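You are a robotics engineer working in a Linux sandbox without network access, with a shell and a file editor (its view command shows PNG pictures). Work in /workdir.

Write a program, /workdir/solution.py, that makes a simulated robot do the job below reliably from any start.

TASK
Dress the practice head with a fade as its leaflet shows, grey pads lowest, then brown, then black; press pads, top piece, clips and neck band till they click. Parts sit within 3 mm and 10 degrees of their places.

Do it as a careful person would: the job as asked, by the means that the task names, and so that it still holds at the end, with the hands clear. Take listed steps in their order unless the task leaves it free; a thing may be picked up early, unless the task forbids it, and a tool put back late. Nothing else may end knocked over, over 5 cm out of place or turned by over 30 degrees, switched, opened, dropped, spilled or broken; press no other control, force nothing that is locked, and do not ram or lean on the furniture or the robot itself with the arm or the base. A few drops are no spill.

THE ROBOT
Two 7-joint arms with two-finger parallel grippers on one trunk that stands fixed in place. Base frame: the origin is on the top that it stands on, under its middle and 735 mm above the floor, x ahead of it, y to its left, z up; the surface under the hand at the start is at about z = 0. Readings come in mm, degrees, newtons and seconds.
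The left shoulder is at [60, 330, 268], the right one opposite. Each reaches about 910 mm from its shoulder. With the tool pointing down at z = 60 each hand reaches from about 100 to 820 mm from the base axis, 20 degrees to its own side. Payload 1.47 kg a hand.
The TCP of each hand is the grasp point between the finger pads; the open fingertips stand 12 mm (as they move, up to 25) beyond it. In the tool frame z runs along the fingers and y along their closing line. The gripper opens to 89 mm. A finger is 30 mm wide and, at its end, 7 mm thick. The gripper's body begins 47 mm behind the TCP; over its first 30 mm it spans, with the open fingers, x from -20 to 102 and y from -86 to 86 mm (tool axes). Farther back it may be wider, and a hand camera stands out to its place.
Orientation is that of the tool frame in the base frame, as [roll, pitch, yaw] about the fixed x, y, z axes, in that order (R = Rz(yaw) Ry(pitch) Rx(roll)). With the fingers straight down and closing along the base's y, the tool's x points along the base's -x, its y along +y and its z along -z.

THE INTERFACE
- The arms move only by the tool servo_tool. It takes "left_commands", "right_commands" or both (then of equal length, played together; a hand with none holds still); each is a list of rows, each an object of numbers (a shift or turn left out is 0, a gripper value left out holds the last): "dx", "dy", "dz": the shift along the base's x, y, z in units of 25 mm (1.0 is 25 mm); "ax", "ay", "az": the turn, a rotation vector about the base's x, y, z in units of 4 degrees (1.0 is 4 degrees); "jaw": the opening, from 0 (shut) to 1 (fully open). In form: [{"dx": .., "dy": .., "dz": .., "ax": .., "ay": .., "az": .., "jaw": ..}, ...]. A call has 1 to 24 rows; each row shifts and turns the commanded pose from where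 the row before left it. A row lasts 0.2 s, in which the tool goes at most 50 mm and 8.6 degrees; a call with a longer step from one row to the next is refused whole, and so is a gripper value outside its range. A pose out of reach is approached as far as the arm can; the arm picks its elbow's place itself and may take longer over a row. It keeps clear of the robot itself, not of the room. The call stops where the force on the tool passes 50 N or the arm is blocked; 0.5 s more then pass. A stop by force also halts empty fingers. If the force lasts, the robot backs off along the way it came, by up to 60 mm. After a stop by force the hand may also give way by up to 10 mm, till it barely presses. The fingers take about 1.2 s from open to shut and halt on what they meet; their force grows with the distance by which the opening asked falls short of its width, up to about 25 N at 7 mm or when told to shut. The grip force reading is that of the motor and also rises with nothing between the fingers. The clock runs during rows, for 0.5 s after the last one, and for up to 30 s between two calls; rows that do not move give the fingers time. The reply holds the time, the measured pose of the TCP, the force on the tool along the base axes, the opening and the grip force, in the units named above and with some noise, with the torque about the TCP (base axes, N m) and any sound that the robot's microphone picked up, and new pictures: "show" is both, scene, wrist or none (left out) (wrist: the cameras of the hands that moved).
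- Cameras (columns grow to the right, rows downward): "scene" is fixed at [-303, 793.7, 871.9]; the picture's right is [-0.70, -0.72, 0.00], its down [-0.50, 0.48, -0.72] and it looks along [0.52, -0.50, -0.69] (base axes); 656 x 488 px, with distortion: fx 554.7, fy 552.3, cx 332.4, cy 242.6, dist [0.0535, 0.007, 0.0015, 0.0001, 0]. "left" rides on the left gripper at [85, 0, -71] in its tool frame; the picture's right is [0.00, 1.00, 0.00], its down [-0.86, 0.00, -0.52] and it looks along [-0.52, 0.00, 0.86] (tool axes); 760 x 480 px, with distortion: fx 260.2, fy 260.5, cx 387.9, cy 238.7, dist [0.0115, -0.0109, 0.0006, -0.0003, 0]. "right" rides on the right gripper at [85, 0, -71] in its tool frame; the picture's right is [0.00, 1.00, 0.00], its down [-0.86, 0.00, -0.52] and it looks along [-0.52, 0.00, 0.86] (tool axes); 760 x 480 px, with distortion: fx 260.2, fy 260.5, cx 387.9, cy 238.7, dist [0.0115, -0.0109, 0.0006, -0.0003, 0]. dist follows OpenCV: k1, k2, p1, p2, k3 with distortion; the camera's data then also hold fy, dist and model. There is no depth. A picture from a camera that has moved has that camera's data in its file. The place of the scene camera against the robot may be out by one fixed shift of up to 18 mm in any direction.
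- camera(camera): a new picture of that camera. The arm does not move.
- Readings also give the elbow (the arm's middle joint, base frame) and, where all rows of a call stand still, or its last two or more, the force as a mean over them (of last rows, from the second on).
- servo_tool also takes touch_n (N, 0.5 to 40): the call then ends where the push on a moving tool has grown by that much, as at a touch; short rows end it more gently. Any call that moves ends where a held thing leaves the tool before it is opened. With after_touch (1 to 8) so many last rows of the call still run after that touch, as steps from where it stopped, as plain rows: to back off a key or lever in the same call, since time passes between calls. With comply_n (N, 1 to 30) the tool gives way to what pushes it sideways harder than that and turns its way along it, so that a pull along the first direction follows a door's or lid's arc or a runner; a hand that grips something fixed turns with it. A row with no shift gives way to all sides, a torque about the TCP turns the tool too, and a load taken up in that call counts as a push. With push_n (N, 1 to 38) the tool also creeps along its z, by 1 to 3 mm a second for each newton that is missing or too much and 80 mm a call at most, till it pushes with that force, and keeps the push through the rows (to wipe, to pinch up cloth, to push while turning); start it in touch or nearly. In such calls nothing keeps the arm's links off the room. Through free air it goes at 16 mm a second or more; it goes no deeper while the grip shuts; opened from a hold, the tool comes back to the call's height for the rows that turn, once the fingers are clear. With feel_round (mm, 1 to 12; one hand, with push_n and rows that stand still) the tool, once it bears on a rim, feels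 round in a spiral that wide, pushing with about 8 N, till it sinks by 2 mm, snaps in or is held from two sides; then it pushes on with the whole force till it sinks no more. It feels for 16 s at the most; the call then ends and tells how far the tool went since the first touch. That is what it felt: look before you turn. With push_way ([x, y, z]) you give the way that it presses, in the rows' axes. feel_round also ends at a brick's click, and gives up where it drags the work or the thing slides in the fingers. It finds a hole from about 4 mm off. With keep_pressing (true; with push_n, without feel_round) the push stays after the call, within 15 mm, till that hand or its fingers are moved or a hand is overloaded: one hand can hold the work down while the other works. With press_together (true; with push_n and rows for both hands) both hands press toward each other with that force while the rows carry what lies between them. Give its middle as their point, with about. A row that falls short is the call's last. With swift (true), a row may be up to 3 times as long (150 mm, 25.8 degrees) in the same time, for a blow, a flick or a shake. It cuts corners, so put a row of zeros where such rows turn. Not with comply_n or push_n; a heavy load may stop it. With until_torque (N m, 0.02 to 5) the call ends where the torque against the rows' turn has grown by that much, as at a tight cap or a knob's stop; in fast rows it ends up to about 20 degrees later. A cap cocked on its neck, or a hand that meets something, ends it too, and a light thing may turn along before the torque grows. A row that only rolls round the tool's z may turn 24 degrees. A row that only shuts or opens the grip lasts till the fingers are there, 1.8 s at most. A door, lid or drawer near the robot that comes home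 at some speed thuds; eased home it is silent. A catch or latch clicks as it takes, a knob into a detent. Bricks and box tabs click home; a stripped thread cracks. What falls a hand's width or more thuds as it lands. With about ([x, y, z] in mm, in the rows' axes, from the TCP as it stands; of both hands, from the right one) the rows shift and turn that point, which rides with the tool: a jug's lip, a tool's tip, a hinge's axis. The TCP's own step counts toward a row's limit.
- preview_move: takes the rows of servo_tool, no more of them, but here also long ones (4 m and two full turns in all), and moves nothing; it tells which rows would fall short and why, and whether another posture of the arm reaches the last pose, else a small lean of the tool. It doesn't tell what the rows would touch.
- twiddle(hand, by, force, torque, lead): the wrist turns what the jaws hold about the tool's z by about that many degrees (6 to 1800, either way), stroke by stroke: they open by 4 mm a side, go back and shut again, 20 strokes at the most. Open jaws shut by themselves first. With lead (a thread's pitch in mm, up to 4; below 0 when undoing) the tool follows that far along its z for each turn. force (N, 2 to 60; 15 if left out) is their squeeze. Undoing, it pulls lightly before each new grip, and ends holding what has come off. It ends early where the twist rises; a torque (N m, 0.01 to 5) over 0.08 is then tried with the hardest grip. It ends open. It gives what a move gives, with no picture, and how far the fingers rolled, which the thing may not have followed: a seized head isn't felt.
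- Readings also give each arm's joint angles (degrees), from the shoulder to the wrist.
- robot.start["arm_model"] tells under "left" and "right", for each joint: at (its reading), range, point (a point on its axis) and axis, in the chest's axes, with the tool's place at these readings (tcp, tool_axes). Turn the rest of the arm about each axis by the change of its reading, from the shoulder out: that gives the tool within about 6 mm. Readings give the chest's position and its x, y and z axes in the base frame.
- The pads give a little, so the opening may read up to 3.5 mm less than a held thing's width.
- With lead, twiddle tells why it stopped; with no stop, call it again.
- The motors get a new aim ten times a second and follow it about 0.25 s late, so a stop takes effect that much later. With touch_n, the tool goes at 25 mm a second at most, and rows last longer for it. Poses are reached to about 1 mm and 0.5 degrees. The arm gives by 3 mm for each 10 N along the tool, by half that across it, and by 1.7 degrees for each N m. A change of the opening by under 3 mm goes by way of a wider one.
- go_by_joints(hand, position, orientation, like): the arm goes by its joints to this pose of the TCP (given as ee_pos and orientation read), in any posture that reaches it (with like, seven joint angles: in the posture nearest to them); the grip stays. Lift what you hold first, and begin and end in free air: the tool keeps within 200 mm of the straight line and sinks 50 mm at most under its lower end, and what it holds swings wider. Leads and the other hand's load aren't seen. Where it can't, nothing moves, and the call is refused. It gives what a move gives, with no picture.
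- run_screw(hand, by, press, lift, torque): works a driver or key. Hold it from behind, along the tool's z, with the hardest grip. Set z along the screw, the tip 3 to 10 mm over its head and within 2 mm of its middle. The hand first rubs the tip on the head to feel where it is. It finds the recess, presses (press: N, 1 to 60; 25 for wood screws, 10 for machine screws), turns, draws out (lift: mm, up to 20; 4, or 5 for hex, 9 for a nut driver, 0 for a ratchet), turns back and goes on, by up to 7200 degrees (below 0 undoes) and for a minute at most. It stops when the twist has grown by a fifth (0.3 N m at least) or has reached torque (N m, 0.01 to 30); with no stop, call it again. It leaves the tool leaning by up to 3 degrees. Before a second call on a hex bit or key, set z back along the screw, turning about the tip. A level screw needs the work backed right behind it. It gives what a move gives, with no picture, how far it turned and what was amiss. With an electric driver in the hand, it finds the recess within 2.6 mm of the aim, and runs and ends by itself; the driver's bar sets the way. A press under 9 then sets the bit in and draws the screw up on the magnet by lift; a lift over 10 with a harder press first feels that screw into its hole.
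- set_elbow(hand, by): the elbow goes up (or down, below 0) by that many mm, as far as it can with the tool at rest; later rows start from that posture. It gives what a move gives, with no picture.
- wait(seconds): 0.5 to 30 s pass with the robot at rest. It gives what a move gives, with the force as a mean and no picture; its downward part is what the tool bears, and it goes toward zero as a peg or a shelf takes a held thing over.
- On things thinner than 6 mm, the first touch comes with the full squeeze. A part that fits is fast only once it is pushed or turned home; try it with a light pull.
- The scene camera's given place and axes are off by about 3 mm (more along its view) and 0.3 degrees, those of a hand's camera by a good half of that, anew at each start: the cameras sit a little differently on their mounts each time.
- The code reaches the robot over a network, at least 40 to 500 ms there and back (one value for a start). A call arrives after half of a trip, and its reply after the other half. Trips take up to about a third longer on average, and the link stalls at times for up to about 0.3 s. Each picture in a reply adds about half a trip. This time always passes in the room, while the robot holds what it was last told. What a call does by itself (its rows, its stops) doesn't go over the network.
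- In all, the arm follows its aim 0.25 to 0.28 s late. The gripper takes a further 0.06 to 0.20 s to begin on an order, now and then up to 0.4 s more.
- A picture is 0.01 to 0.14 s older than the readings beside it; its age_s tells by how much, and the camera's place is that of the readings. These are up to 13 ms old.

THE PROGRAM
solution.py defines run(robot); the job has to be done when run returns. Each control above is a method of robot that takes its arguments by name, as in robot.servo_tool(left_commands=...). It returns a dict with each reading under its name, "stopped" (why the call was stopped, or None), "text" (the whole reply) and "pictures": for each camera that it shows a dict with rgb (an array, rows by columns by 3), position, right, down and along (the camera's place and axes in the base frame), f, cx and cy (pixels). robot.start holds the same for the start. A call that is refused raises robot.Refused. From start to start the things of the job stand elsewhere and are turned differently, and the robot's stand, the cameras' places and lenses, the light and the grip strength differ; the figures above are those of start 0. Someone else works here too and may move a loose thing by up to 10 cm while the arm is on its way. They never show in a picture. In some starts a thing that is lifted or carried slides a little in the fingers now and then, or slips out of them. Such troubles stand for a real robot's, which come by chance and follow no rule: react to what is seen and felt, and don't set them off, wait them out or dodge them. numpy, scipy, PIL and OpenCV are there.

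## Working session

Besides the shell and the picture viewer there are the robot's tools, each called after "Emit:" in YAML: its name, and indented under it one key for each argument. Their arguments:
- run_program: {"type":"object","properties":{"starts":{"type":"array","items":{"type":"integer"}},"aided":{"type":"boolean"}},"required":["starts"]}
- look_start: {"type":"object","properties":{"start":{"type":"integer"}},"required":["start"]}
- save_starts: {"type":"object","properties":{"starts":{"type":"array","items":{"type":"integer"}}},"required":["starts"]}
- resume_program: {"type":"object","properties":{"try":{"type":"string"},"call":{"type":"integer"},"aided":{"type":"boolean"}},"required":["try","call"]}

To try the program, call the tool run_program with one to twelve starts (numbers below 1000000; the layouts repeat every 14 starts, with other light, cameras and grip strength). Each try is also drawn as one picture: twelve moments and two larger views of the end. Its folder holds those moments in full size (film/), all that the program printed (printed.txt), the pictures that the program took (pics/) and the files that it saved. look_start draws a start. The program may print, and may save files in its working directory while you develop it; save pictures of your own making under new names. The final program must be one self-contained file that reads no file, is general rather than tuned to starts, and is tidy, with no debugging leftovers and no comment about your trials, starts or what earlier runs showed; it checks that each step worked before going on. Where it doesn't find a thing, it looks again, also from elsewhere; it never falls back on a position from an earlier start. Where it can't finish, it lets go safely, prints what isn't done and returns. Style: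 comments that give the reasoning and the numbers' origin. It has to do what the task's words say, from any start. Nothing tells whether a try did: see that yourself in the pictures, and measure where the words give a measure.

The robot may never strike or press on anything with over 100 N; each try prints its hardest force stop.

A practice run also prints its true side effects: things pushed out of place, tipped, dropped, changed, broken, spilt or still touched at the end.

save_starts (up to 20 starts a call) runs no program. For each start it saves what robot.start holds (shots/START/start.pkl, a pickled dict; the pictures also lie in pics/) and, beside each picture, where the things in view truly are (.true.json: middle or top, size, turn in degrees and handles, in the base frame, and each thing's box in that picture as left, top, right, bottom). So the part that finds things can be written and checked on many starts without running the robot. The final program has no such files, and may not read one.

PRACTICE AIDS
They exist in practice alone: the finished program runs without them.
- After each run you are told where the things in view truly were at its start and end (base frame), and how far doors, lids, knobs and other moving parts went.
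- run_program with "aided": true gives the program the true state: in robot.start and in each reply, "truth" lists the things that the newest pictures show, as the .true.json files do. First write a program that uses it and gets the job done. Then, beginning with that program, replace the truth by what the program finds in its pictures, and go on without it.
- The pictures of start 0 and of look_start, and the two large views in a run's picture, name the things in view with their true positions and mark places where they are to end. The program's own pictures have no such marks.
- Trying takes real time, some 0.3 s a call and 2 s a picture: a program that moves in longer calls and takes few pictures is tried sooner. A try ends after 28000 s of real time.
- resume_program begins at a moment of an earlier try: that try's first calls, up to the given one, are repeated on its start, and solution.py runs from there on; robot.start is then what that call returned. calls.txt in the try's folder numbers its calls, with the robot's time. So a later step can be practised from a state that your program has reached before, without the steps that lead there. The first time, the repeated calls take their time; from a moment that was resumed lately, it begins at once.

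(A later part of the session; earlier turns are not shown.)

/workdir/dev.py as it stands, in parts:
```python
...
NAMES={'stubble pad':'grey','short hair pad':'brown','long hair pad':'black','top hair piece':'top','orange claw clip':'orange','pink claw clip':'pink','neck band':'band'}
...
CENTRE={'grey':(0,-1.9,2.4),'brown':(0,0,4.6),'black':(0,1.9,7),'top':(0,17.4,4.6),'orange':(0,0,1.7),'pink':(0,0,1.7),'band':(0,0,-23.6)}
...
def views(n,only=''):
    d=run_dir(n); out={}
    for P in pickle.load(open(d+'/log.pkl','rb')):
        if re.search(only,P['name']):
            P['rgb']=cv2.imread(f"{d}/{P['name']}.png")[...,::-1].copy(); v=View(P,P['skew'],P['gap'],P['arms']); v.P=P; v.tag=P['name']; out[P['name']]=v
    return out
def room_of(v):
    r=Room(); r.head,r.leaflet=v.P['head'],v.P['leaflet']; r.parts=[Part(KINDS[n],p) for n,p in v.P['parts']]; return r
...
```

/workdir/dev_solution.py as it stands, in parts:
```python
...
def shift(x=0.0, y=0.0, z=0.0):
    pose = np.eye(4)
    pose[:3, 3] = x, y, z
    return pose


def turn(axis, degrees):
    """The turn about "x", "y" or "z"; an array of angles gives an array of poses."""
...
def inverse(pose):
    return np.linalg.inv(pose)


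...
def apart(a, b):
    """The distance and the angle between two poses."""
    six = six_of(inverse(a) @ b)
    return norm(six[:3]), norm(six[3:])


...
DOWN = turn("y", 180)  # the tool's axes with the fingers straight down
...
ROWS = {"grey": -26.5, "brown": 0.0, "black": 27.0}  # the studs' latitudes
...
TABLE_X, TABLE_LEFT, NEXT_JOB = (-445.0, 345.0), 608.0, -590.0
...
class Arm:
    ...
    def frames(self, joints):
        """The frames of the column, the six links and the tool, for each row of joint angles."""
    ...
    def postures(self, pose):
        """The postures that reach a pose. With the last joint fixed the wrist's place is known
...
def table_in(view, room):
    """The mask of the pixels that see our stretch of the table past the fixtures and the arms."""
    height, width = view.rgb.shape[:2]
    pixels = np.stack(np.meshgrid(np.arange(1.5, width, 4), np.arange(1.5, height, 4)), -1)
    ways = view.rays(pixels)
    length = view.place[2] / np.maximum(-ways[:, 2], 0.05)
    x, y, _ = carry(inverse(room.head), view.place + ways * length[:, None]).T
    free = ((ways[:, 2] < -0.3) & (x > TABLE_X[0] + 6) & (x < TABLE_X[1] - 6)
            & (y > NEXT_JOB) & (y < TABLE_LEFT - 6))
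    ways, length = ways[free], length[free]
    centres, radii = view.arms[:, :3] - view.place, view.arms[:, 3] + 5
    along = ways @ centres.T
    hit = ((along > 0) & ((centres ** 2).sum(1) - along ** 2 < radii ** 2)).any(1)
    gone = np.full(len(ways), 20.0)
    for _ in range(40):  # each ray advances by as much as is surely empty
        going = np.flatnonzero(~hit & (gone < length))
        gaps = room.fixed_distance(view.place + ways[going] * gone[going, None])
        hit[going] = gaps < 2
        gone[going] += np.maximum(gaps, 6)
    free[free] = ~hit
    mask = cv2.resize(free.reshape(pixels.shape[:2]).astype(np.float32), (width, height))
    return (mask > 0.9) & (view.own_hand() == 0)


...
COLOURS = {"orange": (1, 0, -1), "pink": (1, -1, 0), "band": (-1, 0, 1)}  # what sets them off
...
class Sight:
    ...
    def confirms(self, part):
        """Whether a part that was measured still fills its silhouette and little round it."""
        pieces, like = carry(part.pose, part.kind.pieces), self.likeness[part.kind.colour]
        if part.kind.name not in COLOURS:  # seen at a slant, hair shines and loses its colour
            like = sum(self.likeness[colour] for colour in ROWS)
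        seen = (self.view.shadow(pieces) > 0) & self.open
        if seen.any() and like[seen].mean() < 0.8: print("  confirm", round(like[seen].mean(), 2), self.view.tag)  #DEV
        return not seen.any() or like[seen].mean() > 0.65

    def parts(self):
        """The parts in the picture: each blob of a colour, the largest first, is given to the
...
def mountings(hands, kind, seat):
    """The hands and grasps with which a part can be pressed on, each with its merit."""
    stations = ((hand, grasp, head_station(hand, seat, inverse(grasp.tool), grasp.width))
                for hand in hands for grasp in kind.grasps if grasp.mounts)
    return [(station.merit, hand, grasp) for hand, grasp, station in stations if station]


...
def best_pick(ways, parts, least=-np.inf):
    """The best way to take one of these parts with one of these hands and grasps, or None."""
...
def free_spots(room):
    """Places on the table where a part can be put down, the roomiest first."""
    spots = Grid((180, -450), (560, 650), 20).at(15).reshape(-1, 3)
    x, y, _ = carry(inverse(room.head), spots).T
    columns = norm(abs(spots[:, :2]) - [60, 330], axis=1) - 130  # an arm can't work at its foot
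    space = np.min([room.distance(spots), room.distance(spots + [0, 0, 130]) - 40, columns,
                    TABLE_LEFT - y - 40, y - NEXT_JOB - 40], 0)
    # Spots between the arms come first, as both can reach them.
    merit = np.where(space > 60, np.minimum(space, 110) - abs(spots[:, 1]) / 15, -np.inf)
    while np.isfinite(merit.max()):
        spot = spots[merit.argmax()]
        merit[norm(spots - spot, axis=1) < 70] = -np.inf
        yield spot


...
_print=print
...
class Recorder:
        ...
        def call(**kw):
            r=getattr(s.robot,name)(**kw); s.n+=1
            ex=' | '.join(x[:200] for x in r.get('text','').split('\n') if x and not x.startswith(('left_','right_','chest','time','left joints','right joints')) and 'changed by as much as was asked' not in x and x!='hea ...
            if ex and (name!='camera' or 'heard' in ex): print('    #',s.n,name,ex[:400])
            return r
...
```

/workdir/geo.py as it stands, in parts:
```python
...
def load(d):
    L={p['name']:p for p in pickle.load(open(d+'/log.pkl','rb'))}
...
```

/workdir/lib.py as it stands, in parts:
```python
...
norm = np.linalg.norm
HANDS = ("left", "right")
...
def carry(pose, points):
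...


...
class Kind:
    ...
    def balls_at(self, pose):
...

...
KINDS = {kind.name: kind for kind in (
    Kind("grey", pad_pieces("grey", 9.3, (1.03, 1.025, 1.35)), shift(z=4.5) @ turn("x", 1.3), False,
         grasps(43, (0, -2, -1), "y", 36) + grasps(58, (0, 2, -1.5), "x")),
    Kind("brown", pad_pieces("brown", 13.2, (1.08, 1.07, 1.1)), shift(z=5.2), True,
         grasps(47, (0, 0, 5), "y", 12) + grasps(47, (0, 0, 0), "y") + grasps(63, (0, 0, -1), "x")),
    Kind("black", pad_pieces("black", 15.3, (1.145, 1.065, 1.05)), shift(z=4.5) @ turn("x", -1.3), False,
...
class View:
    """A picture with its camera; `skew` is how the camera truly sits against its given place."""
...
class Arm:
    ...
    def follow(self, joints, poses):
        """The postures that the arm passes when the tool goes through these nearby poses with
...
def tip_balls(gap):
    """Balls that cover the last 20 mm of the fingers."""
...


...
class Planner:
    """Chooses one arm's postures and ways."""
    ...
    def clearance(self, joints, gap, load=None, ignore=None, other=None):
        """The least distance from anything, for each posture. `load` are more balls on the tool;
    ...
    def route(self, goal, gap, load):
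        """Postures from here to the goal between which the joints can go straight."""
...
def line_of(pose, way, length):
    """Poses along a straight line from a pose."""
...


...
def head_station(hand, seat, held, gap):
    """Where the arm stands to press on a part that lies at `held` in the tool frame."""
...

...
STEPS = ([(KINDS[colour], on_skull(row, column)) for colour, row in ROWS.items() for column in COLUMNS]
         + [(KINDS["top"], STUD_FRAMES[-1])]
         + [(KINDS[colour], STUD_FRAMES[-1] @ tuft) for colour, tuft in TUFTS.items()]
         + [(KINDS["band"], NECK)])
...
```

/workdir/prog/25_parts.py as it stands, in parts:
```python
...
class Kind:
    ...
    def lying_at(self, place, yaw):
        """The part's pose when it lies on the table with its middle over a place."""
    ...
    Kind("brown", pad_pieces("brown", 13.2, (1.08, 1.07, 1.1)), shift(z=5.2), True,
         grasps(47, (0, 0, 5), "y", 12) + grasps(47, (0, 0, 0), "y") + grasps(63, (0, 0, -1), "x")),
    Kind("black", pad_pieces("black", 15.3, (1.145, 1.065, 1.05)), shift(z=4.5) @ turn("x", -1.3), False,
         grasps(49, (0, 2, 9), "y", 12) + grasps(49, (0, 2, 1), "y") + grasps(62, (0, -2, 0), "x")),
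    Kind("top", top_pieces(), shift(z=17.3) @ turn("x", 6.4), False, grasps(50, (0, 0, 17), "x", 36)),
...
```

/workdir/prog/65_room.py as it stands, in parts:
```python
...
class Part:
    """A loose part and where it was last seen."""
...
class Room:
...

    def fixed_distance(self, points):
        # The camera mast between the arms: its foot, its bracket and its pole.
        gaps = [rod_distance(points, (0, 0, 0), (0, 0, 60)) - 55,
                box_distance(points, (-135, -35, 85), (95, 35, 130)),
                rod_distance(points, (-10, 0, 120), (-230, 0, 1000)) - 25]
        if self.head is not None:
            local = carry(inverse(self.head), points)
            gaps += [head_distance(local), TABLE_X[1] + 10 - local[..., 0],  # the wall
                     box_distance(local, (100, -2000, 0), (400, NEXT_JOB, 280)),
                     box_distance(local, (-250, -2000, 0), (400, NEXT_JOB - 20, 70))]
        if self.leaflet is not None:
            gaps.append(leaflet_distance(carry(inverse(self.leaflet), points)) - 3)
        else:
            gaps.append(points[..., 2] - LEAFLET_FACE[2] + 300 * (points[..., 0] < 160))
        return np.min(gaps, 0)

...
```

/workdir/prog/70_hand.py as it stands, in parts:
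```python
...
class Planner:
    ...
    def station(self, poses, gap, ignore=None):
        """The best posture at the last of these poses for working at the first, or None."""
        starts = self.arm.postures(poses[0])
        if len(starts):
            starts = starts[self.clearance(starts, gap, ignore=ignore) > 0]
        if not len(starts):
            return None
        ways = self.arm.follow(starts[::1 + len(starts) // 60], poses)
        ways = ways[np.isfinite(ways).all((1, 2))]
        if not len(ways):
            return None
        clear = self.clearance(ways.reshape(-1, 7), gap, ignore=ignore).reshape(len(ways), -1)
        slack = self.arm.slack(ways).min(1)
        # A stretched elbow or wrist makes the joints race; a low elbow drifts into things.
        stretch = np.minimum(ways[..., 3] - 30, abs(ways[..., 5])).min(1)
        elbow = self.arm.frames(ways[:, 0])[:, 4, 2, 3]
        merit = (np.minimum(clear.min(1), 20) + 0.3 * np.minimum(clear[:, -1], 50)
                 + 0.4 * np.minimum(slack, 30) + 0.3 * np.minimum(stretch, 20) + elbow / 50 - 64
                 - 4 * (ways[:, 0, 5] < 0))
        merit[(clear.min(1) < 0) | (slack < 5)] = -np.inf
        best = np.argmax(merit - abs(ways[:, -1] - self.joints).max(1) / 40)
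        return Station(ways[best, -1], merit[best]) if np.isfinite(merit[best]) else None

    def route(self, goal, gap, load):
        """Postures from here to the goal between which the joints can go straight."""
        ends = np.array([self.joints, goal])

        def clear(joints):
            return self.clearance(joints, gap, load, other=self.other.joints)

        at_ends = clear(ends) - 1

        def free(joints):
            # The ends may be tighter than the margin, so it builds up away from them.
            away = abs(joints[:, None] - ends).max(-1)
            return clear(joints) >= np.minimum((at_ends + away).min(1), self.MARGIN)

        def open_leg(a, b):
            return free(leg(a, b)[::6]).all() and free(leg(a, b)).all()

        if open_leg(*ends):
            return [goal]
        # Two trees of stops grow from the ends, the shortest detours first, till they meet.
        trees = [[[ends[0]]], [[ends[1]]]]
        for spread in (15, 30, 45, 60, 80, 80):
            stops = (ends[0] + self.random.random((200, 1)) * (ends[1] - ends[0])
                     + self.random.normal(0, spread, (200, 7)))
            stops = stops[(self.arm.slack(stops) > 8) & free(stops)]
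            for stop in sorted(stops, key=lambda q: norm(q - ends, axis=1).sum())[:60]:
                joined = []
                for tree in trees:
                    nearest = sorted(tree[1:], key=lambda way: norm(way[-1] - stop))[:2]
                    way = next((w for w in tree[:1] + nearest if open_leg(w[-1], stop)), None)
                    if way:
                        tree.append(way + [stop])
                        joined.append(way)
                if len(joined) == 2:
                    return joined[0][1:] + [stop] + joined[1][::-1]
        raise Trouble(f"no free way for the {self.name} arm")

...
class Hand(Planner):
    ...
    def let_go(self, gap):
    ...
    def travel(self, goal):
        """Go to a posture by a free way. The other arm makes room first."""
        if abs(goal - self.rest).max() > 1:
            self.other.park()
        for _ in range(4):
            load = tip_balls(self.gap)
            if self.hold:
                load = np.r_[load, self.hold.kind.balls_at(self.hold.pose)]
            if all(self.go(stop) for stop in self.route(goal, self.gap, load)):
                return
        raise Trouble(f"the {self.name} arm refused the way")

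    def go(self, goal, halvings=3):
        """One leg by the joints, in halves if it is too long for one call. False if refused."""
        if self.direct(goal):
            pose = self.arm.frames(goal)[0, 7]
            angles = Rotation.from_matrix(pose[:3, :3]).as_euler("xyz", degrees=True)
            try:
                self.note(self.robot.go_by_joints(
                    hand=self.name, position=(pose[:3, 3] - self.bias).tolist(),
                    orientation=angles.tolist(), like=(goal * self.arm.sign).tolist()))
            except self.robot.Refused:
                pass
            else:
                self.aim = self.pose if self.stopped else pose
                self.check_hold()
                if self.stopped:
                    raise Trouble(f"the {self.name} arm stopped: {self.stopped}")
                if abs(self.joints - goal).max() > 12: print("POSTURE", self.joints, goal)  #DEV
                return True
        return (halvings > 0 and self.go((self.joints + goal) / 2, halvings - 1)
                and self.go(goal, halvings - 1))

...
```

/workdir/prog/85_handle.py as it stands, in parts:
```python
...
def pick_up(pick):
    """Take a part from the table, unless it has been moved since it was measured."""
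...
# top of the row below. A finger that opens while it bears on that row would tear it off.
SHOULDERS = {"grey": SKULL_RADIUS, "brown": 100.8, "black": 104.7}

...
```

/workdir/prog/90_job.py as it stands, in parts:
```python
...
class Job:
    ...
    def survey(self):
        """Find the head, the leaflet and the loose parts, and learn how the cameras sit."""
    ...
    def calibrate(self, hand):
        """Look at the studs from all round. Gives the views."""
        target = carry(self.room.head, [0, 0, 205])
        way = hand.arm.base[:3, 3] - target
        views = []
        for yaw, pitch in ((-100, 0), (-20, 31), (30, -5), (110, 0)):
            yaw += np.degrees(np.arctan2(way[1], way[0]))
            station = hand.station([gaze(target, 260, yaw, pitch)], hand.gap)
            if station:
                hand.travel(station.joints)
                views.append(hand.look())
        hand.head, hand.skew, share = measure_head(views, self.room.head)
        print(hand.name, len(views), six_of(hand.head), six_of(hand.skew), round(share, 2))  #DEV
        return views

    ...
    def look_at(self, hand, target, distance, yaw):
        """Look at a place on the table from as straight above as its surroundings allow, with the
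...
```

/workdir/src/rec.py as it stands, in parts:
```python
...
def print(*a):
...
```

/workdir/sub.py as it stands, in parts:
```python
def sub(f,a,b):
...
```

```bash
cd /workdir; cat runs/011_start0/trace.txt | cut -c1-200; cat runs/011_start3/trace.txt | cut -c1-220
```

```text
left 4 [374.3 145.   -0.1  -0.    0.   -0.1] [-0.  -1.   1.1  0.  -0.1 -0. ] 0.94
right 3 [375.3 144.7   1.   -0.    0.    0.2] [-0.8  0.5 -3.4  0.  -0.  -0.1] 0.88
head [374.3 145.   -0.1  -0.    0.   -0.1] leaflet [ 502.3 -137.     0.     0.     0.    -0.1] parts 13
grey left direct lean -36 merit -57 [185.4 599.3   7.9] t 23.9
  seen [186.1 597.7   7.9] -143 ov 0.90 fit 0.86 lead 0.27 moved 2 1 ERR [ 0.9 -0.5] 0
grey left direct lean -36 merit -49 [186.1 597.7   7.9] t 65.2
    push 3.5 0.6N fast 1 [-1.4 -0.3] [-1.7 -2.9]
grey right direct lean 0 merit -20 [ 450.  -235.3    7.9] t 59.2
  seen [ 451.7 -234.7    7.9] -28 ov 0.85 fit 0.86 lead 0.25 moved 2 0 ERR [ 1.  -0.5] -0
grey right direct lean 0 merit -12 [ 451.7 -234.7    7.9] t 121.0
POSTURE [-17.1  -0.5 102.9 127.2 -30.7  73.1 -37. ] [-31.7  -0.7 117.5 126.9 -30.6  73.3 -37.1]
    push 2.5 0.4N fast 2 [ 0.6 -0.3] [-0.2  0.2]
grey left direct lean 0 merit -25 [246.6 388.9   7.9] t 112.4
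  seen [246.2 389.8   7.9] 170 ov 0.87 fit 0.87 lead 0.30 moved 1 1 ERR [0.7 0.1] 0
grey left direct lean 0 merit -18 [246.2 389.8   7.9] t 168.4
    push 8.5 -0.3N fast 2 [ 0.9 -0.5] [-1.   0.6]
    push 8.3 1.8N fast 2 [ 1.  -0.3] [-1.6  0.1]
    push 5.5 -0.8N fast 2 [ 0.7 -0.2] [-1.7  0.4]
    push 5.4 -0.2N fast 2 [ 0.6 -0.2] [-0.9 -0.5]
    push 4.5 1.4N fast 2 [0.5 0.1] [-1.   0.9]
    push 3.4 1.7N fast 3 [0.2 0. ] [ 0.3 -0.5]
brown left direct lean 0 merit -19 [363.3 538.2  10.1] t 213.4
  seen [363.7 538.   10.1] 25 ov 0.92 fit 0.65 lead 1.00 moved 0 1 ERR [-0.3  0.2] 0
brown left direct lean 0 merit -11 [363.7 538.   10.1] t 220.1
    push 0.0 -0.9N fast 3 [-0.2 -0.2] [0.2 0.4]
    push 6.2 0.6N fast 4 [ 0.4 -0.3] [-0.3  0.5]
   home 0.2
brown right direct lean 12 merit -27 [373.3 -23.7  10.1] t 163.5
  seen [372.6 -22.3  10.1] 25 ov 0.88 fit 0.55 lead 1.00 moved 2 4 ERR [-0.4 -0.1] 179
brown right direct lean 12 merit -24 [372.6 -22.3  10.1] t 278.5
  slid [ 1.5 -0.1 -1.  -0.1 -3.2 -0.3] 0.3 164_mount
  slid [ 0.9 -0.2 -0.5 -0.4 -1.9 -0.5] 0.3 167_set_on
    push 1.0 0.3N fast 4 [0.3 0.1] [-0.   0.3]
    push -0.4 1.1N fast 4 [-0.2 -0.4] [-1.8 -0.4]
    push 5.4 0.2N fast 5 [ 1.2 -0.3] [ 0.9 -1.3]
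   home -0.6
brown left RELAY lean 50 merit -42 [270.2 250.8  10.1] t 268.7
  seen [270.  249.7  10.1] 158 ov 0.88 fit 0.75 lead 1.00 moved 1 1 ERR [0.5 1.5] 0
brown left RELAY lean -36 merit -37 [270.  249.7  10.1] t 334.4
  confirm 0.74 192_pick_up
  aside -22.0 [240.  -70.    5.2   0.    0.   90. ]
brown left direct lean 0 merit -15 [240.  -70.   10.1] t 372.9
  seen [240.5 -69.9  10.1] 89 ov 0.84 fit 0.48 lead 1.00 moved 0 1 ERR [-0.9  1.5] -1
brown left direct lean 0 merit -7 [240.5 -69.9  10.1] t 376.8
    push 0.0 1.0N fast 5 [-0.   0.8] [-0.2 -0.9]
    push 6.3 1.6N fast 6 [-0.  -0.4] [1.2 0.8]
   home 0.3
black left direct lean 0 merit -19 [333.5 420.2  10.7] t 410.4
  seen [333.5 421.3  10.7] -107 ov 0.85 fit 0.59 lead 0.12 moved 1 0 ERR [ 0.2 -1.4] -1
black left direct lean 0 merit -11 [333.5 421.3  10.7] t 418.8
    push -0.1 -1.0N fast 6 [0.2 0.4] [-0.9  0.1]
    push 7.8 0.4N fast 7 [-0.4  0.9] [0.1 0.9]
   home 1.8
black left direct lean 0 merit -24 [133.3 475.4  10.7] t 453.7
  seen [133.1 474.7  10.7] -57 ov 0.85 fit 0.43 lead 0.13 moved 1 1 ERR [-0.2 -0.7] -2
black left direct lean 0 merit -17 [133.1 474.7  10.7] t 458.2
  slid [ 1.3  0.1  1.1  0.3 -0.9 -0.4] 0.7 272_mount
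    push 1.8 3.1N fast 7 [ 0.3 -0.2] [1.9 0.5]
    push -0.7 1.1N fast 7 [1.  0.2] [ 3.5 -0.2]
    push 8.1 0.5N fast 8 [ 0.1 -0.3] [-0.  -0.1]
   home 2.1
black left direct lean -12 merit -40 [121.2 -56.3  10.7] t 501.8
  seen [120.7 -56.4  10.7] -85 ov 0.88 fit 0.53 lead 0.19 moved 1 0 ERR [ 0.3 -1.1] -1
black left direct lean -12 merit -33 [120.7 -56.4  10.7] t 509.1
POSTURE [-86.2   2.   -1.4 123.7  16.5  50.9 -18.3] [-73.6   2.1 -14.4 123.6  17.2  51.1 -18.9]
    push -0.9 0.2N fast 8 [0.1 0. ] [-1.2 -1. ]
    push 7.2 0.5N fast 9 [-1.6  0.6] [-0.6 -0.1]
   home 1.2
top left direct lean 12 merit -16 [491.3 364.2  23. ] t 544.2
  seen [494.6 362.1  23. ] -107 ov 0.88 fit 0.60 lead 0.23 moved 4 3 ERR [0.3 1.1] 0
top left direct lean 12 merit -8 [494.6 362.1  23. ] t 552.8
    push 3.5 -1.0N fast 9 [1.6 0. ] [-0.5  0.5]
    push 3.4 -0.3N fast 9 [1.4 0. ] [1.8 0.6]
    push 3.2 1.8N fast 9 [1.4 0. ] [ 0.5 -0.6]
    push 2.3 4.2N fast 10 [ 1.6 -0.3] [ 4.3 -0.2]
orange left direct lean 12 merit -17 [ 350.1 -126.1   14.5] t 584.9
  seen [ 349.5 -125.5   14.5] 6 ov 0.69 fit 0.97 lead 1.00 moved 1 0 ERR [-1.6 -0.4] 0
orange left direct lean 12 merit -9 [ 349.5 -125.5   14.5] t 590.0
    push 4.2 -0.7N fast 11 [ 1.5 -0.1] [2.5 0.8]
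pink left direct lean 12 merit -25 [214.1  34.4  14.5] t 618.2
  seen [213.4  33.4  14.5] 108 ov 0.75 fit 0.97 lead 1.00 moved 1 0 ERR [-0.4  0.8] 180
pink left direct lean 12 merit -19 [213.4  33.4  14.5] t 624.2
  confirm 0.79 367_pick_up
    push 4.0 -0.8N fast 12 [ 0.9 -0.7] [-0.9 -0.1]
band left direct lean 0 merit -23 [ 254.4 -229.8   28.3] t 652.5
  seen [ 255.6 -229.3   28.3] 18 ov 0.82 fit 0.87 lead 1.00 moved 1 0 ERR [-0.5 -0.2] 0
band left direct lean 0 merit -15 [ 255.6 -229.3   28.3] t 658.0
  slid [ 1.  -0.3  0.4  0.   1.6 -0.5] 0.99 405_set_on
    push 4.1 -0.5N fast 13 [-0.3 -0.2] [-2.1  2.3]
The head is dressed.
left 4 [374.4  -4.5  -0.2   0.    0.    0.1] [-0.3  1.1  0.2  0.  -0.1  0. ] 0.96
right 4 [375.1  -5.    0.7   0.    0.   -0. ] [ 0.1  1.4  0.6  0.   0.  -0. ] 0.93
head [374.4  -4.5  -0.2   0.    0.    0.1] leaflet [ 494.4 -314.5    0.     0.     0.     0.1] parts 13
grey left direct lean 12 merit -34 [484.1 371.5   7.9] t 27.8
  seen [482.6 368.6   7.9] 179 ov 0.89 fit 0.87 lead 0.24 moved 3 1 ERR [ 1.4 -0.8] -0
grey left direct lean 12 merit -26 [482.6 368.6   7.9] t 69.9
    push 3.5 0.6N fast 1 [0.8 0.3] [0.3 0.6]
grey right direct lean 0 merit -21 [145.9 169.2   7.9] t 64.7
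  seen [144.5 167.9   7.9] 84 ov 0.89 fit 0.88 lead 0.26 moved 2 1 ERR [-0.2  0.2] -0
grey right direct lean 0 merit -14 [144.5 167.9   7.9] t 146.4
Setback: no free way for the right arm.
  aside -13.0 [ 181.2  148.8    4.5    0.6   -1.5 -135. ]
POSTURE [ -79.5    7.1 -128.5   27.5  -59.7   44.1  -13.1] [ -92.9    6.5 -116.1   24.6  -57.4   44.6  -14.6]
POSTURE [  44.4    2.2   -0.5  100.3  -13.9   36.1 -106.3] [  31.2    2.3   13.3  100.4  -15.3   36.2 -105.3]
grey right direct lean 0 merit -18 [180.  150.    7.9] t 217.3
  seen [179.2 149.8   7.9] -135 ov 0.88 fit 0.87 lead 0.30 moved 1 0 ERR [0. 0.] -0
grey right direct lean 0 merit -10 [179.2 149.8   7.9] t 221.1
    push 7.6 0.9N fast 1 [0.5 0.5] [0.3 0.1]
    push 6.9 -0.4N fast 1 [-0.   0.4] [0.8 0.3]
    push 5.1 0.2N fast 1 [-0.  -0.1] [0.8 0.4]
    push 3.9 0.8N fast 1 [-0.1 -0.2] [-0.9  0.4]
    push 2.8 3.7N fast 2 [-0.5  0.1] [-0.4 -1.4]
grey right RELAY lean -36 merit -30 [ 413.2 -115.4    7.9] t 258.7
  seen [ 413.7 -114.7    7.9] -0 ov 0.91 fit 0.69 lead 0.26 moved 1 0 ERR [-0.3  0.1] -0
grey right RELAY lean -36 merit -22 [ 413.7 -114.7    7.9] t 268.1
POSTURE [ 10.9  -2.5  -2.1 148.   58.2  44.9  52.3] [ 22.9  -2.9 -13.9 148.3  57.6  44.2  53.1]
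  confirm 0.74 126_pick_up
  aside -34.0 [ 401.2 -428.8    4.5    1.2   -0.5  -45. ]
grey right direct lean 12 merit -38 [ 400.  -430.     7.9] t 298.8
  seen [ 400.6 -429.7    7.9] -45 ov 0.85 fit 0.83 lead 0.22 moved 1 0 ERR [0.2 0.4] -0
grey right direct lean 12 merit -31 [ 400.6 -429.7    7.9] t 303.8
    # 150 go_by_joints heard: thud | stopped (right hand): the held thing left the tool; the commanded pose is now the measured one
Setback: the grey pad slipped out of the fingers.
grey left direct lean 24 merit -31 [422.2 280.4   7.9] t 120.6
Setback: the grey pad didn't show clearly where it was expected.
grey left RELAY lean -24 merit -32 [ 306.  -127.8    7.9] t 349.9
POSTURE [  33.   -19.1  -85.9   83.4   34.1   65.2 -121.9] [ 42.5 -45.4 -70.1  85.1  -5.8  58.9 -99.5]
  seen [ 309.2 -128.2    7.9] -53 ov 0.86 fit 0.80 lead 0.29 moved 3 1 ERR [-1.1 -0.4] 0
grey left RELAY lean -24 merit -23 [ 309.2 -128.2    7.9] t 374.2
  aside -24.0 [458.3 410.    4.5   1.    1.   90. ]
  slid [-0.   0.9 -1.8 -2.8  0.4 -0. ] 0.88 185_put_down
grey left direct lean 24 merit -30 [460.  410.    7.9] t 410.3
  seen [460.4 409.6   7.9] 90 ov 0.84 fit 0.89 lead 0.21 moved 1 0 ERR [0.6 1.4] -0
grey left direct lean 24 merit -22 [460.4 409.6   7.9] t 415.7
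POSTURE [  -2.2    1.    -2.5  137.6   32.3   49.4 -117.1] [ -21.2    1.    16.7  137.6   31.8   49.3 -116.9]
    push 6.9 -0.0N fast 2 [2.9 0.1] [-1.8  0.4]
    push 6.6 1.3N fast 2 [ 2.7 -0. ] [-0.5  2.9]
    push 5.9 1.6N fast 2 [2.2 0.2] [-0.3  3.1]
    push 4.1 1.9N fast 2 [1.7 0.1] [-0.5  2.4]
    push 3.4 1.2N fast 2 [1.4 0.1] [-1.7  1.7]
    push 2.3 3.3N fast 3 [ 0.4 -0.1] [-2.8  1.9]
brown left direct lean 0 merit -21 [ 193.8 -105.6   10.1] t 462.2
  seen [ 193.2 -103.3   10.1] 91 ov 0.85 fit 0.63 lead 1.00 moved 2 1 ERR [0.7 0.8] 0
brown left direct lean 0 merit -14 [ 193.2 -103.3   10.1] t 468.0
    # 228 servo_tool stopped in row 6 (left hand): the held thing left the tool; the commanded pose is now the measured one
Setback: the brown pad slipped out of the fingers.
brown right direct lean 0 merit -22 [271.7 245.6  10.1] t 362.0
  seen [273.2 244.5  10.1] 104 ov 0.89 fit 0.42 lead 1.00 moved 2 0 ERR [-0.5 -0.1] 179
brown right direct lean 0 merit -14 [273.2 244.5  10.1] t 503.3
  slid [ 3.5  0.2 -3.1  0.3 -3.5 -0.9] 0.1 251_mount
  slid [ 1.4 -0.4 -0.9 -0.5 -0.2 -0.2] 0.2 254_set_on
    push 0.9 1.6N fast 3 [ 0.5 -1.1] [-0.6 -0.3]
    push 0.4 2.1N fast 3 [-0.1 -0.7] [-0.6  1. ]
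    push 11.8 0.5N fast 3 [-1.   0.4] [0.5 1.4]
    push 11.8 2.6N fast 3 [-0.8  0.3] [-0.6  1.5]
    push 11.7 3.2N fast 3 [-0.9  0.2] [-1.7  2.5]
    push 11.4 6.2N fast 3 [-1.3  0.2] [-0.6  3.3]
    push 11.0 8.5N fast 3 [-1.1  0.5] [-2.6  3.9]
    push 10.9 10.0N fast 3 [-1.2  0.3] [-2.9  4.7]
    push 5.4 3.4N fast 4 [ 1.3 -0.6] [-0.6 -0.4]
   home -0.6
brown left direct lean -12 merit -20 [376.9 177.7  10.1] t 495.4
  seen [377.1 178.2  10.1] 69 ov 0.90 fit 0.67 lead 1.00 moved 1 0 ERR [-0.1  0.9] -180
brown left direct lean -12 merit -12 [377.1 178.2  10.1] t 574.0
  slid [-0.7 -0.   0.1 -0.1  2.5  0.2] 0.35 291_mount
  slid [-0.5 -0.2  0.2 -0.3  2.2  0.6] 0.45 294_set_on
    push 0.0 -0.4N fast 4 [0.1 0.1] [ 0.5 -0.4]
    push 5.5 1.6N fast 5 [-1.2  0.7] [-0.5  0.8]
   home -0.5
brown right direct lean 0 merit -23 [ 172.4 -102.8   10.1] t 639.1
  seen [ 172.7 -103.2   10.1] 90 ov 0.86 fit 0.51 lead 1.00 moved 0 3 ERR [-0.2  0.3] -1
brown right direct lean 0 merit -15 [ 172.7 -103.2   10.1] t 651.4
  slid [ 0.7 -0.2  0.7 -0.3 -0.7 -0.8] 0.2 325_mount
  slid [ 0.6 -0.2  0.7 -0.3 -0.9 -0.9] 0.2 328_set_on
    push 0.6 -0.3N fast 5 [-0.4  0.4] [0.4 0.7]
    push 12.2 3.7N fast 5 [-0.8 -0.6] [-0.4 -1. ]
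    push 12.1 3.4N fast 5 [-0.6 -0.6] [-0.7 -0.3]
    push 11.9 8.5N fast 5 [-0.8 -1. ] [-1.3 -0.3]
    push 12.1 9.5N fast 5 [-0.6 -1. ] [-1.   0.4]
    push 12.0 13.4N fast 5 [-0.6 -1.2] [-0.   0.2]
    push 12.0 18.2N fast 5 [-0.6 -1.5] [0.4 1. ]
    # 341 servo_tool heard: thud | stopped in row 2 (right hand): the held thing left the tool; the commanded pose is now the measured one
   home 6.0
Stopping: no snap.
Not put on: brown pad, black pad, black pad, black pad, top piece, orange clip, pink clip, neck band.
```

```bash
cd /workdir && grep -v POSTURE runs/011_start2/trace.txt | grep -E "push|home|slid|confirm|#|RELAY|aside" | cut -c1-120 | head -90
cat > t_slide.py <<'EOF'
from dev import *
import sys
for d in sys.argv[1:]:
  for P in pickle.load(open(d+'/log.pkl','rb')):
    if P['hold'] and P['truth']:
        k,first,pose,ref=P['hold']; P['rgb']=np.zeros((1,1,3)); v=View(P,P['skew']); W=v.tool@first; c=carry(W,CENTRE[k])
        T=[t for t in P['truth'] if NAMES.get(t['name'])==k]
        if T:
            t=min(T,key=lambda t:norm(t['centre']-c)); e=(t['centre']-c)@W[:3,:3]; dt=t.get('tilt',0)-np.degrees(np.arccos(W[2,2]))
            if norm(e)>2.0 or (abs(dt)>3 and 'put' not in P['name']): print(d[5:],P['name'],k,P['hand'],e,'tilt %.0f'%dt)
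EOF
python3 t_slide.py runs/011_start[023]
```

```text
    push 8.0 0.5N fast 0 [-4.2  0. ] [0.5 1.4]
    push 7.9 0.2N fast 0 [-4.1  0.1] [1.3 0.5]
    push 5.7 -0.5N fast 0 [-3.   0.1] [0.7 2.7]
    push 4.6 -0.5N fast 0 [-2.7  0.2] [1.  2.1]
    push 3.3 -0.8N fast 1 [-1.7  0.5] [1.9 2.2]
    push 2.2 0.4N fast 2 [0.4 0.5] [0.1 1.5]
    push 2.2 -0.7N fast 3 [-0.6 -0.3] [-1.2 -1.2]
    push 0.1 0.0N fast 3 [-0.1 -0. ] [-1.   0.9]
    push 4.7 -0.0N fast 4 [-0.6 -0.6] [ 0.4 -0.1]
   home -1.3
  slid [ 1.4 -0.4  0.7 -0.4 -0.6  0.3] 0.3 160_mount
  slid [-1.2  0.1 -1.   0.4  1.3  0.5] 0.4 163_set_on
    push -1.1 -1.0N fast 4 [0.6 0.7] [ 1.4 -0.1]
    push 5.1 -0.1N fast 5 [-0.6  1.3] [0.  1.4]
   home -0.9
brown left RELAY lean 50 merit -62 [140.4  21.5  10.1] t 331.7
brown left RELAY lean 50 merit -55 [139.1  23.4  10.1] t 340.5
  aside -15.0 [ 300.  -190.     5.2    0.     0.   135. ]
  slid [ 0.  -0.  -0.3  0.  -0.3  0. ] 0.54 187_put_down
    push 0.9 2.2N fast 5 [-0.   0.3] [1.3 0. ]
    push -1.2 1.3N fast 5 [0.1 0.3] [ 1.9 -0.7]
    push 5.4 -0.2N fast 6 [ 0.4 -0.3] [-0.3 -1.5]
   home -0.6
  slid [-1.4  0.1 -1.1  0.1  1.1 -0.1] 0.35 237_mount
  slid [-1.5  0.1 -1.1  0.   1.3 -0.2] 0.45 240_set_on
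    push 0.8 0.8N fast 6 [0.1 0.9] [ 0.  -1.1]
    push -1.1 0.8N fast 6 [-0.1  0.7] [-3. -1.]
    push 7.5 0.3N fast 7 [1.  0.3] [0.  0.5]
   home 1.5
    push 0.5 -0.0N fast 7 [ 0.6 -0.4] [-0.5  0. ]
    push 7.3 0.2N fast 8 [1.3 0.4] [ 1.6 -0.5]
   home 1.3
black left RELAY lean -36 merit -33 [318.3 166.8  10.7] t 515.8
black left RELAY lean -36 merit -24 [317.3 166.8  10.7] t 522.6
  aside -18.0 [ 220.  -151.9    4.5   -1.3    0.     0. ]
  slid [ 1.8  0.2 -0.5  0.3 -0.1  0.7] 0.58 292_put_down
    push -0.5 0.3N fast 8 [ 0.2 -0.1] [ 2.1 -0.2]
    push 7.7 0.7N fast 9 [0.2 0.9] [ 1.2 -1.2]
   home 1.7
  slid [-0.1 -0.  -0.1  0.   0.4 -0. ] 0.28 335_mount
  slid [-0.1 -0.3  0.1 -0.2  0.4 -0. ] 0.28 338_set_on
    push 6.9 -0.1N fast 9 [-1.7 -0.2] [0.1 1.1]
    push 5.2 -0.1N fast 9 [-1.9  0.1] [-2.   1.3]
    push 4.6 0.6N fast 9 [-1.8 -0.2] [-3.   3.2]
    push 4.2 0.7N fast 9 [-1.7 -0. ] [-4.   2.7]
    push 3.3 1.1N fast 9 [-1.4 -0.1] [-2.   3.3]
    push 3.0 2.6N fast 9 [-1.3 -0. ] [-1.4  3.5]
    push 2.2 3.7N fast 10 [-1.5  0.6] [-3.1  4.2]
  confirm 0.61 359_pick_up
  confirm 0.6 370_pick_up
  confirm 0.66 381_pick_up
  slid [ 0.2 -0.4  0.4  1.3  0.2  1.2] 1.19 389_mount
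    push 4.5 0.4N fast 11 [-1.5 -0.1] [-0.1 -2.4]
  confirm 0.57 404_pick_up
  confirm 0.54 413_pick_up
  confirm 0.52 424_pick_up
  confirm 0.53 433_pick_up
  confirm 0.54 442_pick_up
  confirm 0.54 451_pick_up
  confirm 0.5 460_pick_up
011_start0 200_put_down brown left [ 0.02 -2.08  0.18] tilt -0
011_start0 327_mount top left [ 0.32 -1.5   1.63] tilt 0
011_start3 251_mount brown right [-0.82 -0.88  1.79] tilt -2
011_start3 254_set_on brown right [-0.75 -1.11  2.2 ] tilt -2
```

```bash
cd /workdir && cat >> dev.py <<'EOF'
def planners(v,k=0):
    s=pickle.load(open(f'/workdir/shots/{k}/start.pkl','rb')); room=room_of(v); H=[Planner(s,n,room) for n in HANDS]; H[0].other,H[1].other=H[1],H[0]
    for h,q in zip(H,v.P['joints']): h.joints=q; h.head=room.head; h.gap=88
    return room,H
EOF
ls runs/011_start3 | head -24 | tr '\n' ' '; python3 - <<'EOF'
from dev import *
import dev
dev.run_dir=lambda n:'runs/'+n
V=views('011_start3','^0[4-7]')
v=[v for v in V.values() if 'pick_up' in v.tag][1]; print(v.tag); room,H=planners(v,3); h=H[1]
u=[v for v in V.values() if 'put_down' in v.tag][0]; k,first,_,_=u.P['hold']; kind=KINDS[k]
room.parts=room_of(u).parts
h.joints=h.arm.follow(h.joints,line_of(v.tool,-v.tool[:3,2],90))[0,-1]
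st=head_station(h,STEPS[1][1],first,43); print(h.joints,st)
load=np.r_[tip_balls(43),kind.balls_at(first)]
print(h.clearance(np.array([h.joints,st.joints]),43,load))
for i in range(3):
    t=time.time()
    try: print(np.array(h.route(st.joints,43,load)))
    except Trouble as e: print(e)
    print(time.time()-t)
EOF
```

```text
000_left.png 000_right.png 004_calibrate.png 006_calibrate.png 008_calibrate.png 010_calibrate.png 015_calibrate.png 017_calibrate.png 019_calibrate.png 021_calibrate.png 027_measure.png 031_pick_up.png 034_pick_up.png 041_mount.png 044_set_on.png 063_measure.png 068_pick_up.png 071_pick_up.png 089_put_down.png 096_measure.png 100_pick_up.png 103_pick_up.png 106_mount.png 109_set_on.png 071_pick_upTraceback (most recent call last):
  File "<stdin>", line 6, in <module>
IndexError: list index out of range
```

```bash
cd /workdir && sed -i "s|^def run_dir.*|def run_dir(n): return glob.glob('/workdir/runs/%03d_start%s'%(int(str(n).split('.')[0]),(str(n)+'.*').split('.')[1]))[0]|" dev.py; cat > t_route.py <<'EOF'
from dev import *
V=views('11.3','^0[4-8]')
v=[v for v in V.values() if 'pick_up' in v.tag][1]; print(v.tag); room,H=planners(v,3); h=H[1]
u=[v for v in V.values() if 'put_down' in v.tag][0]; k,first,_,_=u.P['hold']; kind=KINDS[k]
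room.parts=room_of(u).parts
h.joints=h.arm.follow(h.joints,line_of(v.tool,-v.tool[:3,2],90))[0,-1]
st=head_station(h,STEPS[1][1],first,43); print(h.joints,st)
load=np.r_[tip_balls(43),kind.balls_at(first)]
print(h.clearance(np.array([h.joints,st.joints]),43,load))
for i in range(3):
    t=time.time()
    try: print(np.array(h.route(st.joints,43,load)))
    except Trouble as e: print(e)
    print(time.time()-t)
EOF
python3 t_route.py
```

```text
071_pick_up
[-144.23  -20.19 -133.57  117.69  -17.39   49.45    7.81] Station(joints=array([ 134.76,  -32.73,  -40.9 ,  145.34,  -68.43,   85.53, -146.89]), merit=np.float64(-9.438618337727334))
[45.16 43.86]
[[-137.01  -16.91 -159.99   71.81  -87.1    49.58  -48.7 ]
 [-125.77  -10.33 -115.36   15.72  -75.03   40.26   58.62]
 [ -32.42   11.98 -108.3    22.72 -122.02  140.36   53.92]
 [ -72.31  -21.14 -109.17  113.81  -93.22   99.86   39.26]
 [ -88.06   -7.96 -123.95  103.64  -47.65  102.23    1.67]
 [ -57.01  -18.51 -137.51  106.78  -25.35  109.26  -11.69]
 [ -46.96   20.45 -136.74  120.03  -24.49   88.63  -32.9 ]
 [  26.58   -9.29 -122.75   98.89  -19.91   88.01  -58.71]
 [  46.56   -7.5   -62.9   119.74  -25.8   115.76 -124.59]
 [  89.42  -57.44  -69.74  100.87  -63.79   75.83  -88.76]
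 [ 134.76  -32.73  -40.9   145.34  -68.43   85.53 -146.89]]
1.731076717376709
[[-165.25  -11.96 -146.32   61.49  -44.71   75.07   47.83]
 [ -94.3    32.28 -157.96  132.23   47.34  -57.53   36.12]
 [-100.72   41.39 -138.5    81.6     4.48  -32.22  -30.13]
 [ -47.75   15.17  -90.89   89.02   11.25  -39.81  -71.06]
 [ -77.66  -12.9   -71.55  142.18  -46.93  -21.6   -40.91]
 [ -49.84  -12.54  -53.77  137.46  -65.48   58.5   -55.35]
 [   2.43   36.64  -73.25  130.95  -44.51   39.96  -74.47]
 [ -20.19  -47.87  -69.56  129.71  -40.82   18.85 -106.7 ]
 [  42.81  -26.49  -36.09   98.03  -56.14   96.42  -64.5 ]
 [ 134.76  -32.73  -40.9   145.34  -68.43   85.53 -146.89]]
1.4100937843322754
[[-152.71   -8.01 -156.54   53.68   23.32  100.47   49.39]
 [-124.14   29.17 -163.03   44.    -22.36   51.81   18.11]
 [-114.27   67.18  -94.53   46.72  -80.14   45.41   21.17]
 [ -73.58   16.56 -106.3    85.88 -115.12   37.66   48.28]
 [ -31.68   25.17 -142.64   97.73 -122.63   65.88   14.83]
 [ -70.19   10.33 -134.16  115.94 -139.38   87.34  -16.9 ]
 [ -51.7   -12.36 -148.72  129.15  -93.3   108.42    6.94]
 [ -51.7    15.47  -90.02  120.79  -61.22   93.29    3.97]
 [ -66.5    -4.15 -109.26  107.26  -25.88   90.82  -12.14]
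 [ -63.79   -7.82 -115.14  107.64  -27.47   58.9   -20.04]
 [ -94.18  -12.68 -113.65   89.22  -34.33   14.25  -27.29]
 [ -69.1     1.11 -111.05  145.84  -51.95   16.33  -24.74]
 [ -63.02  -30.6   -98.53  148.45  -60.88   18.01  -37.52]
 [   0.91  -53.69  -81.02  122.52   -2.89   99.23  -62.  ]
 [  67.2    -1.38  -58.32  133.72  -86.34  100.06 -122.61]
 [  84.18  -42.67  -43.85  125.26  -91.     65.18 -102.32]
 [ 134.76  -32.73  -40.9   145.34  -68.43   85.53 -146.89]]
2.406869411468506
```

```bash
cd /workdir && python3 - <<'EOF'
from sub import sub
f='prog/70_hand.py'
sub(f,'''+ elbow / 50 - 64
                 - 4 * (ways[:, 0, 5] < 0))''','''+ elbow / 50 - 64)
        # A flipped wrist, or an arm wound round its column, is a long way from all other postures.
        merit -= 4 * (ways[:, 0, 5] < 0) + np.maximum(abs(ways[:, 0, 0] + ways[:, 0, 2]) - 130, 0) / 4''')
sub(f,'''        if open_leg(*ends):
            return [goal]
''','''        def shortened(first, *rest):
            far = max(i for i, stop in enumerate(rest) if i == 0 or open_leg(first, stop))
            return [rest[far]] + (shortened(*rest[far:]) if rest[far + 1:] else [])

        if open_leg(*ends):
            return [goal]
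''')
sub(f,'return joined[0][1:] + [stop] + joined[1][::-1]','return shortened(*joined[0], stop, *joined[1][::-1])')
sub(f,'''    def route(self, goal, gap, load):
        """Postures from here to the goal between which the joints can go straight."""
        ends = np.array([self.joints, goal])

        def clear(joints):
            return self.clearance(joints, gap, load, other=self.other.joints)
''','''    def route(self, goal, gap, held=None):
        """Postures from here to the goal between which the joints can go straight. `held` are
        balls round a part in the fingers."""
        ends = np.array([self.joints, goal])
        load = tip_balls(gap) if held is None else np.r_[tip_balls(gap), held]

        def clear(joints):
            space = self.clearance(joints, gap, load, other=self.other.joints)
            if held is None:
                return space
            # A part is carried well inside the table's edges, never over the floor.
            return np.minimum(space, self.room.inside(self.arm.frames(joints)[:, 7, :3, 3]) / 8)
''')
sub(f,'''        for _ in range(4):
            load = tip_balls(self.gap)
            if self.hold:
                load = np.r_[load, self.hold.kind.balls_at(self.hold.pose)]
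            if all(self.go(stop) for stop in self.route(goal, self.gap, load)):
                return
''','''        held = self.hold and self.hold.kind.balls_at(self.hold.pose)
        for _ in range(4):
            for stop in self.route(goal, self.gap, held):
                if not self.go(stop):
                    break
            if max(apart(self.aim, self.arm.frames(goal)[0, 7])) < 1:
                return
''')
sub(f,'''in halves if it is too long for one call. False if refused."""''','''in halves if it is too long for one call. False if it is refused
        or ends with the elbow elsewhere: the way on has to be planned anew then."""''')
sub(f,'''                if abs(self.joints - goal).max() > 12: print("POSTURE", self.joints, goal)  #DEV
                return True
''','''                elbows = self.arm.frames([self.joints, goal])[:, 4, :3, 3]
                if norm(elbows[0] - elbows[1]) > 25: print("POSTURE", self.joints, goal)  #DEV
                return norm(elbows[0] - elbows[1]) < 25
''')
sub('prog/65_room.py','''    def fixed_distance(self''','''    def inside(self, points):
        """How far points lie inside the edges of our stretch of the table."""
        x, y, _ = np.moveaxis(carry(inverse(self.head), points), -1, 0)
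        return np.min([x - TABLE_X[0], TABLE_X[1] - x, y - NEXT_JOB, TABLE_LEFT - y], 0)

    def fixed_distance(self''')
sub('prog/75_table.py','''    x, y, _ = carry(inverse(room.head), view.place + ways * length[:, None]).T
    free = ((ways[:, 2] < -0.3) & (x > TABLE_X[0] + 6) & (x < TABLE_X[1] - 6)
            & (y > NEXT_JOB) & (y < TABLE_LEFT - 6))
''','''    free = (ways[:, 2] < -0.3) & (room.inside(view.place + ways * length[:, None]) > 6)
''')
sub('prog/75_table.py','''        if seen.any() and like[seen].mean() < 0.8: print("  confirm", round(like[seen].mean(), 2), self.view.tag)  #DEV
        return not seen.any() or like[seen].mean() > 0.65''','''        if seen.any() and like[seen].mean() < 0.7: print("  confirm", round(like[seen].mean(), 2), self.view.tag)  #DEV
        return not seen.any() or like[seen].mean() > 0.4''')
sub('prog/80_plan.py','''    x, y, _ = carry(inverse(room.head), spots).T
''','')
sub('prog/80_plan.py','''TABLE_LEFT - y - 40, y - NEXT_JOB - 40], 0)''','''room.inside(spots) - 40], 0)''')
sub('prog/80_plan.py','for hand in hands for grasp in kind.grasps if grasp.mounts)','for hand in hands if hand.head is not None for grasp in kind.grasps if grasp.mounts)')
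sub('prog/90_job.py','''        hand.head, hand.skew, share = measure''','''        if len(views) < 2: return views
        hand.head, hand.skew, share = measure''')
sub('prog/25_parts.py','(0, 0, 5), "y", 12','(0, 0, 7), "y", 12')
sub('prog/25_parts.py','(0, 2, 9), "y", 12','(0, 2, 10.5), "y", 0')
sub('prog/85_handle.py','"brown": 100.8, "black": 104.7','"brown": 100.0, "black": 103.7')
EOF
sh build.sh
cat > src/drop.py <<'EOF'
def run(robot):
    robot=Recorder(robot); job=Job(robot); robot.job=job; job.survey(); room=job.room; rng=np.random.default_rng(1); n=0
    for part in sorted(room.parts,key=lambda p:p.kind.name in ROWS):
        try:
            part=min(room.parts,key=lambda p:norm(p.place-part.place)); kind=part.kind
            pick=best_pick([(0,h,g) for h in job.hands for g in kind.grasps],[part],-35)
            if not pick: continue
            pick_up(pick); h=pick.hand; done=False
            for spot in free_spots(room):
                for yaw in rng.permutation(12)*30:
                    T=shift(spot[0],spot[1],150)@turn('z',yaw)@turn('y',95 if kind.name in COLOURS else 115)@DOWN@turn('z',70*(kind.name in COLOURS))
                    s=h.station([T],88)
                    if s and s.merit>-30: done=True; break
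                if done: break
            h.travel(s.joints); h.let_go(88); robot.wait(seconds=2)
            v=job.look_at(h,spot,300,180)
            t=min((t for t in v.truth if NAMES.get(t['name'])==kind.name),key=lambda t:norm(t['centre']-spot))
            _print(kind.name,spot,{k:t[k] for k in ('centre','yaw','tilt','size') if k in t})
            room.parts.append(Part(kind,kind.lying_at(np.array(t['centre']),t['yaw'])))
            job.look_at(h,np.array(t['centre'],float),200,100); job.look_at(h,np.array(t['centre'],float),200,250)
        except Exception as e: _print('x',repr(e))
    for h in job.hands: job.calibrate(h)
EOF
cat dev_solution.py src/drop.py > solution.py; python3 -c "import solution"
```

```text
(no output)
```

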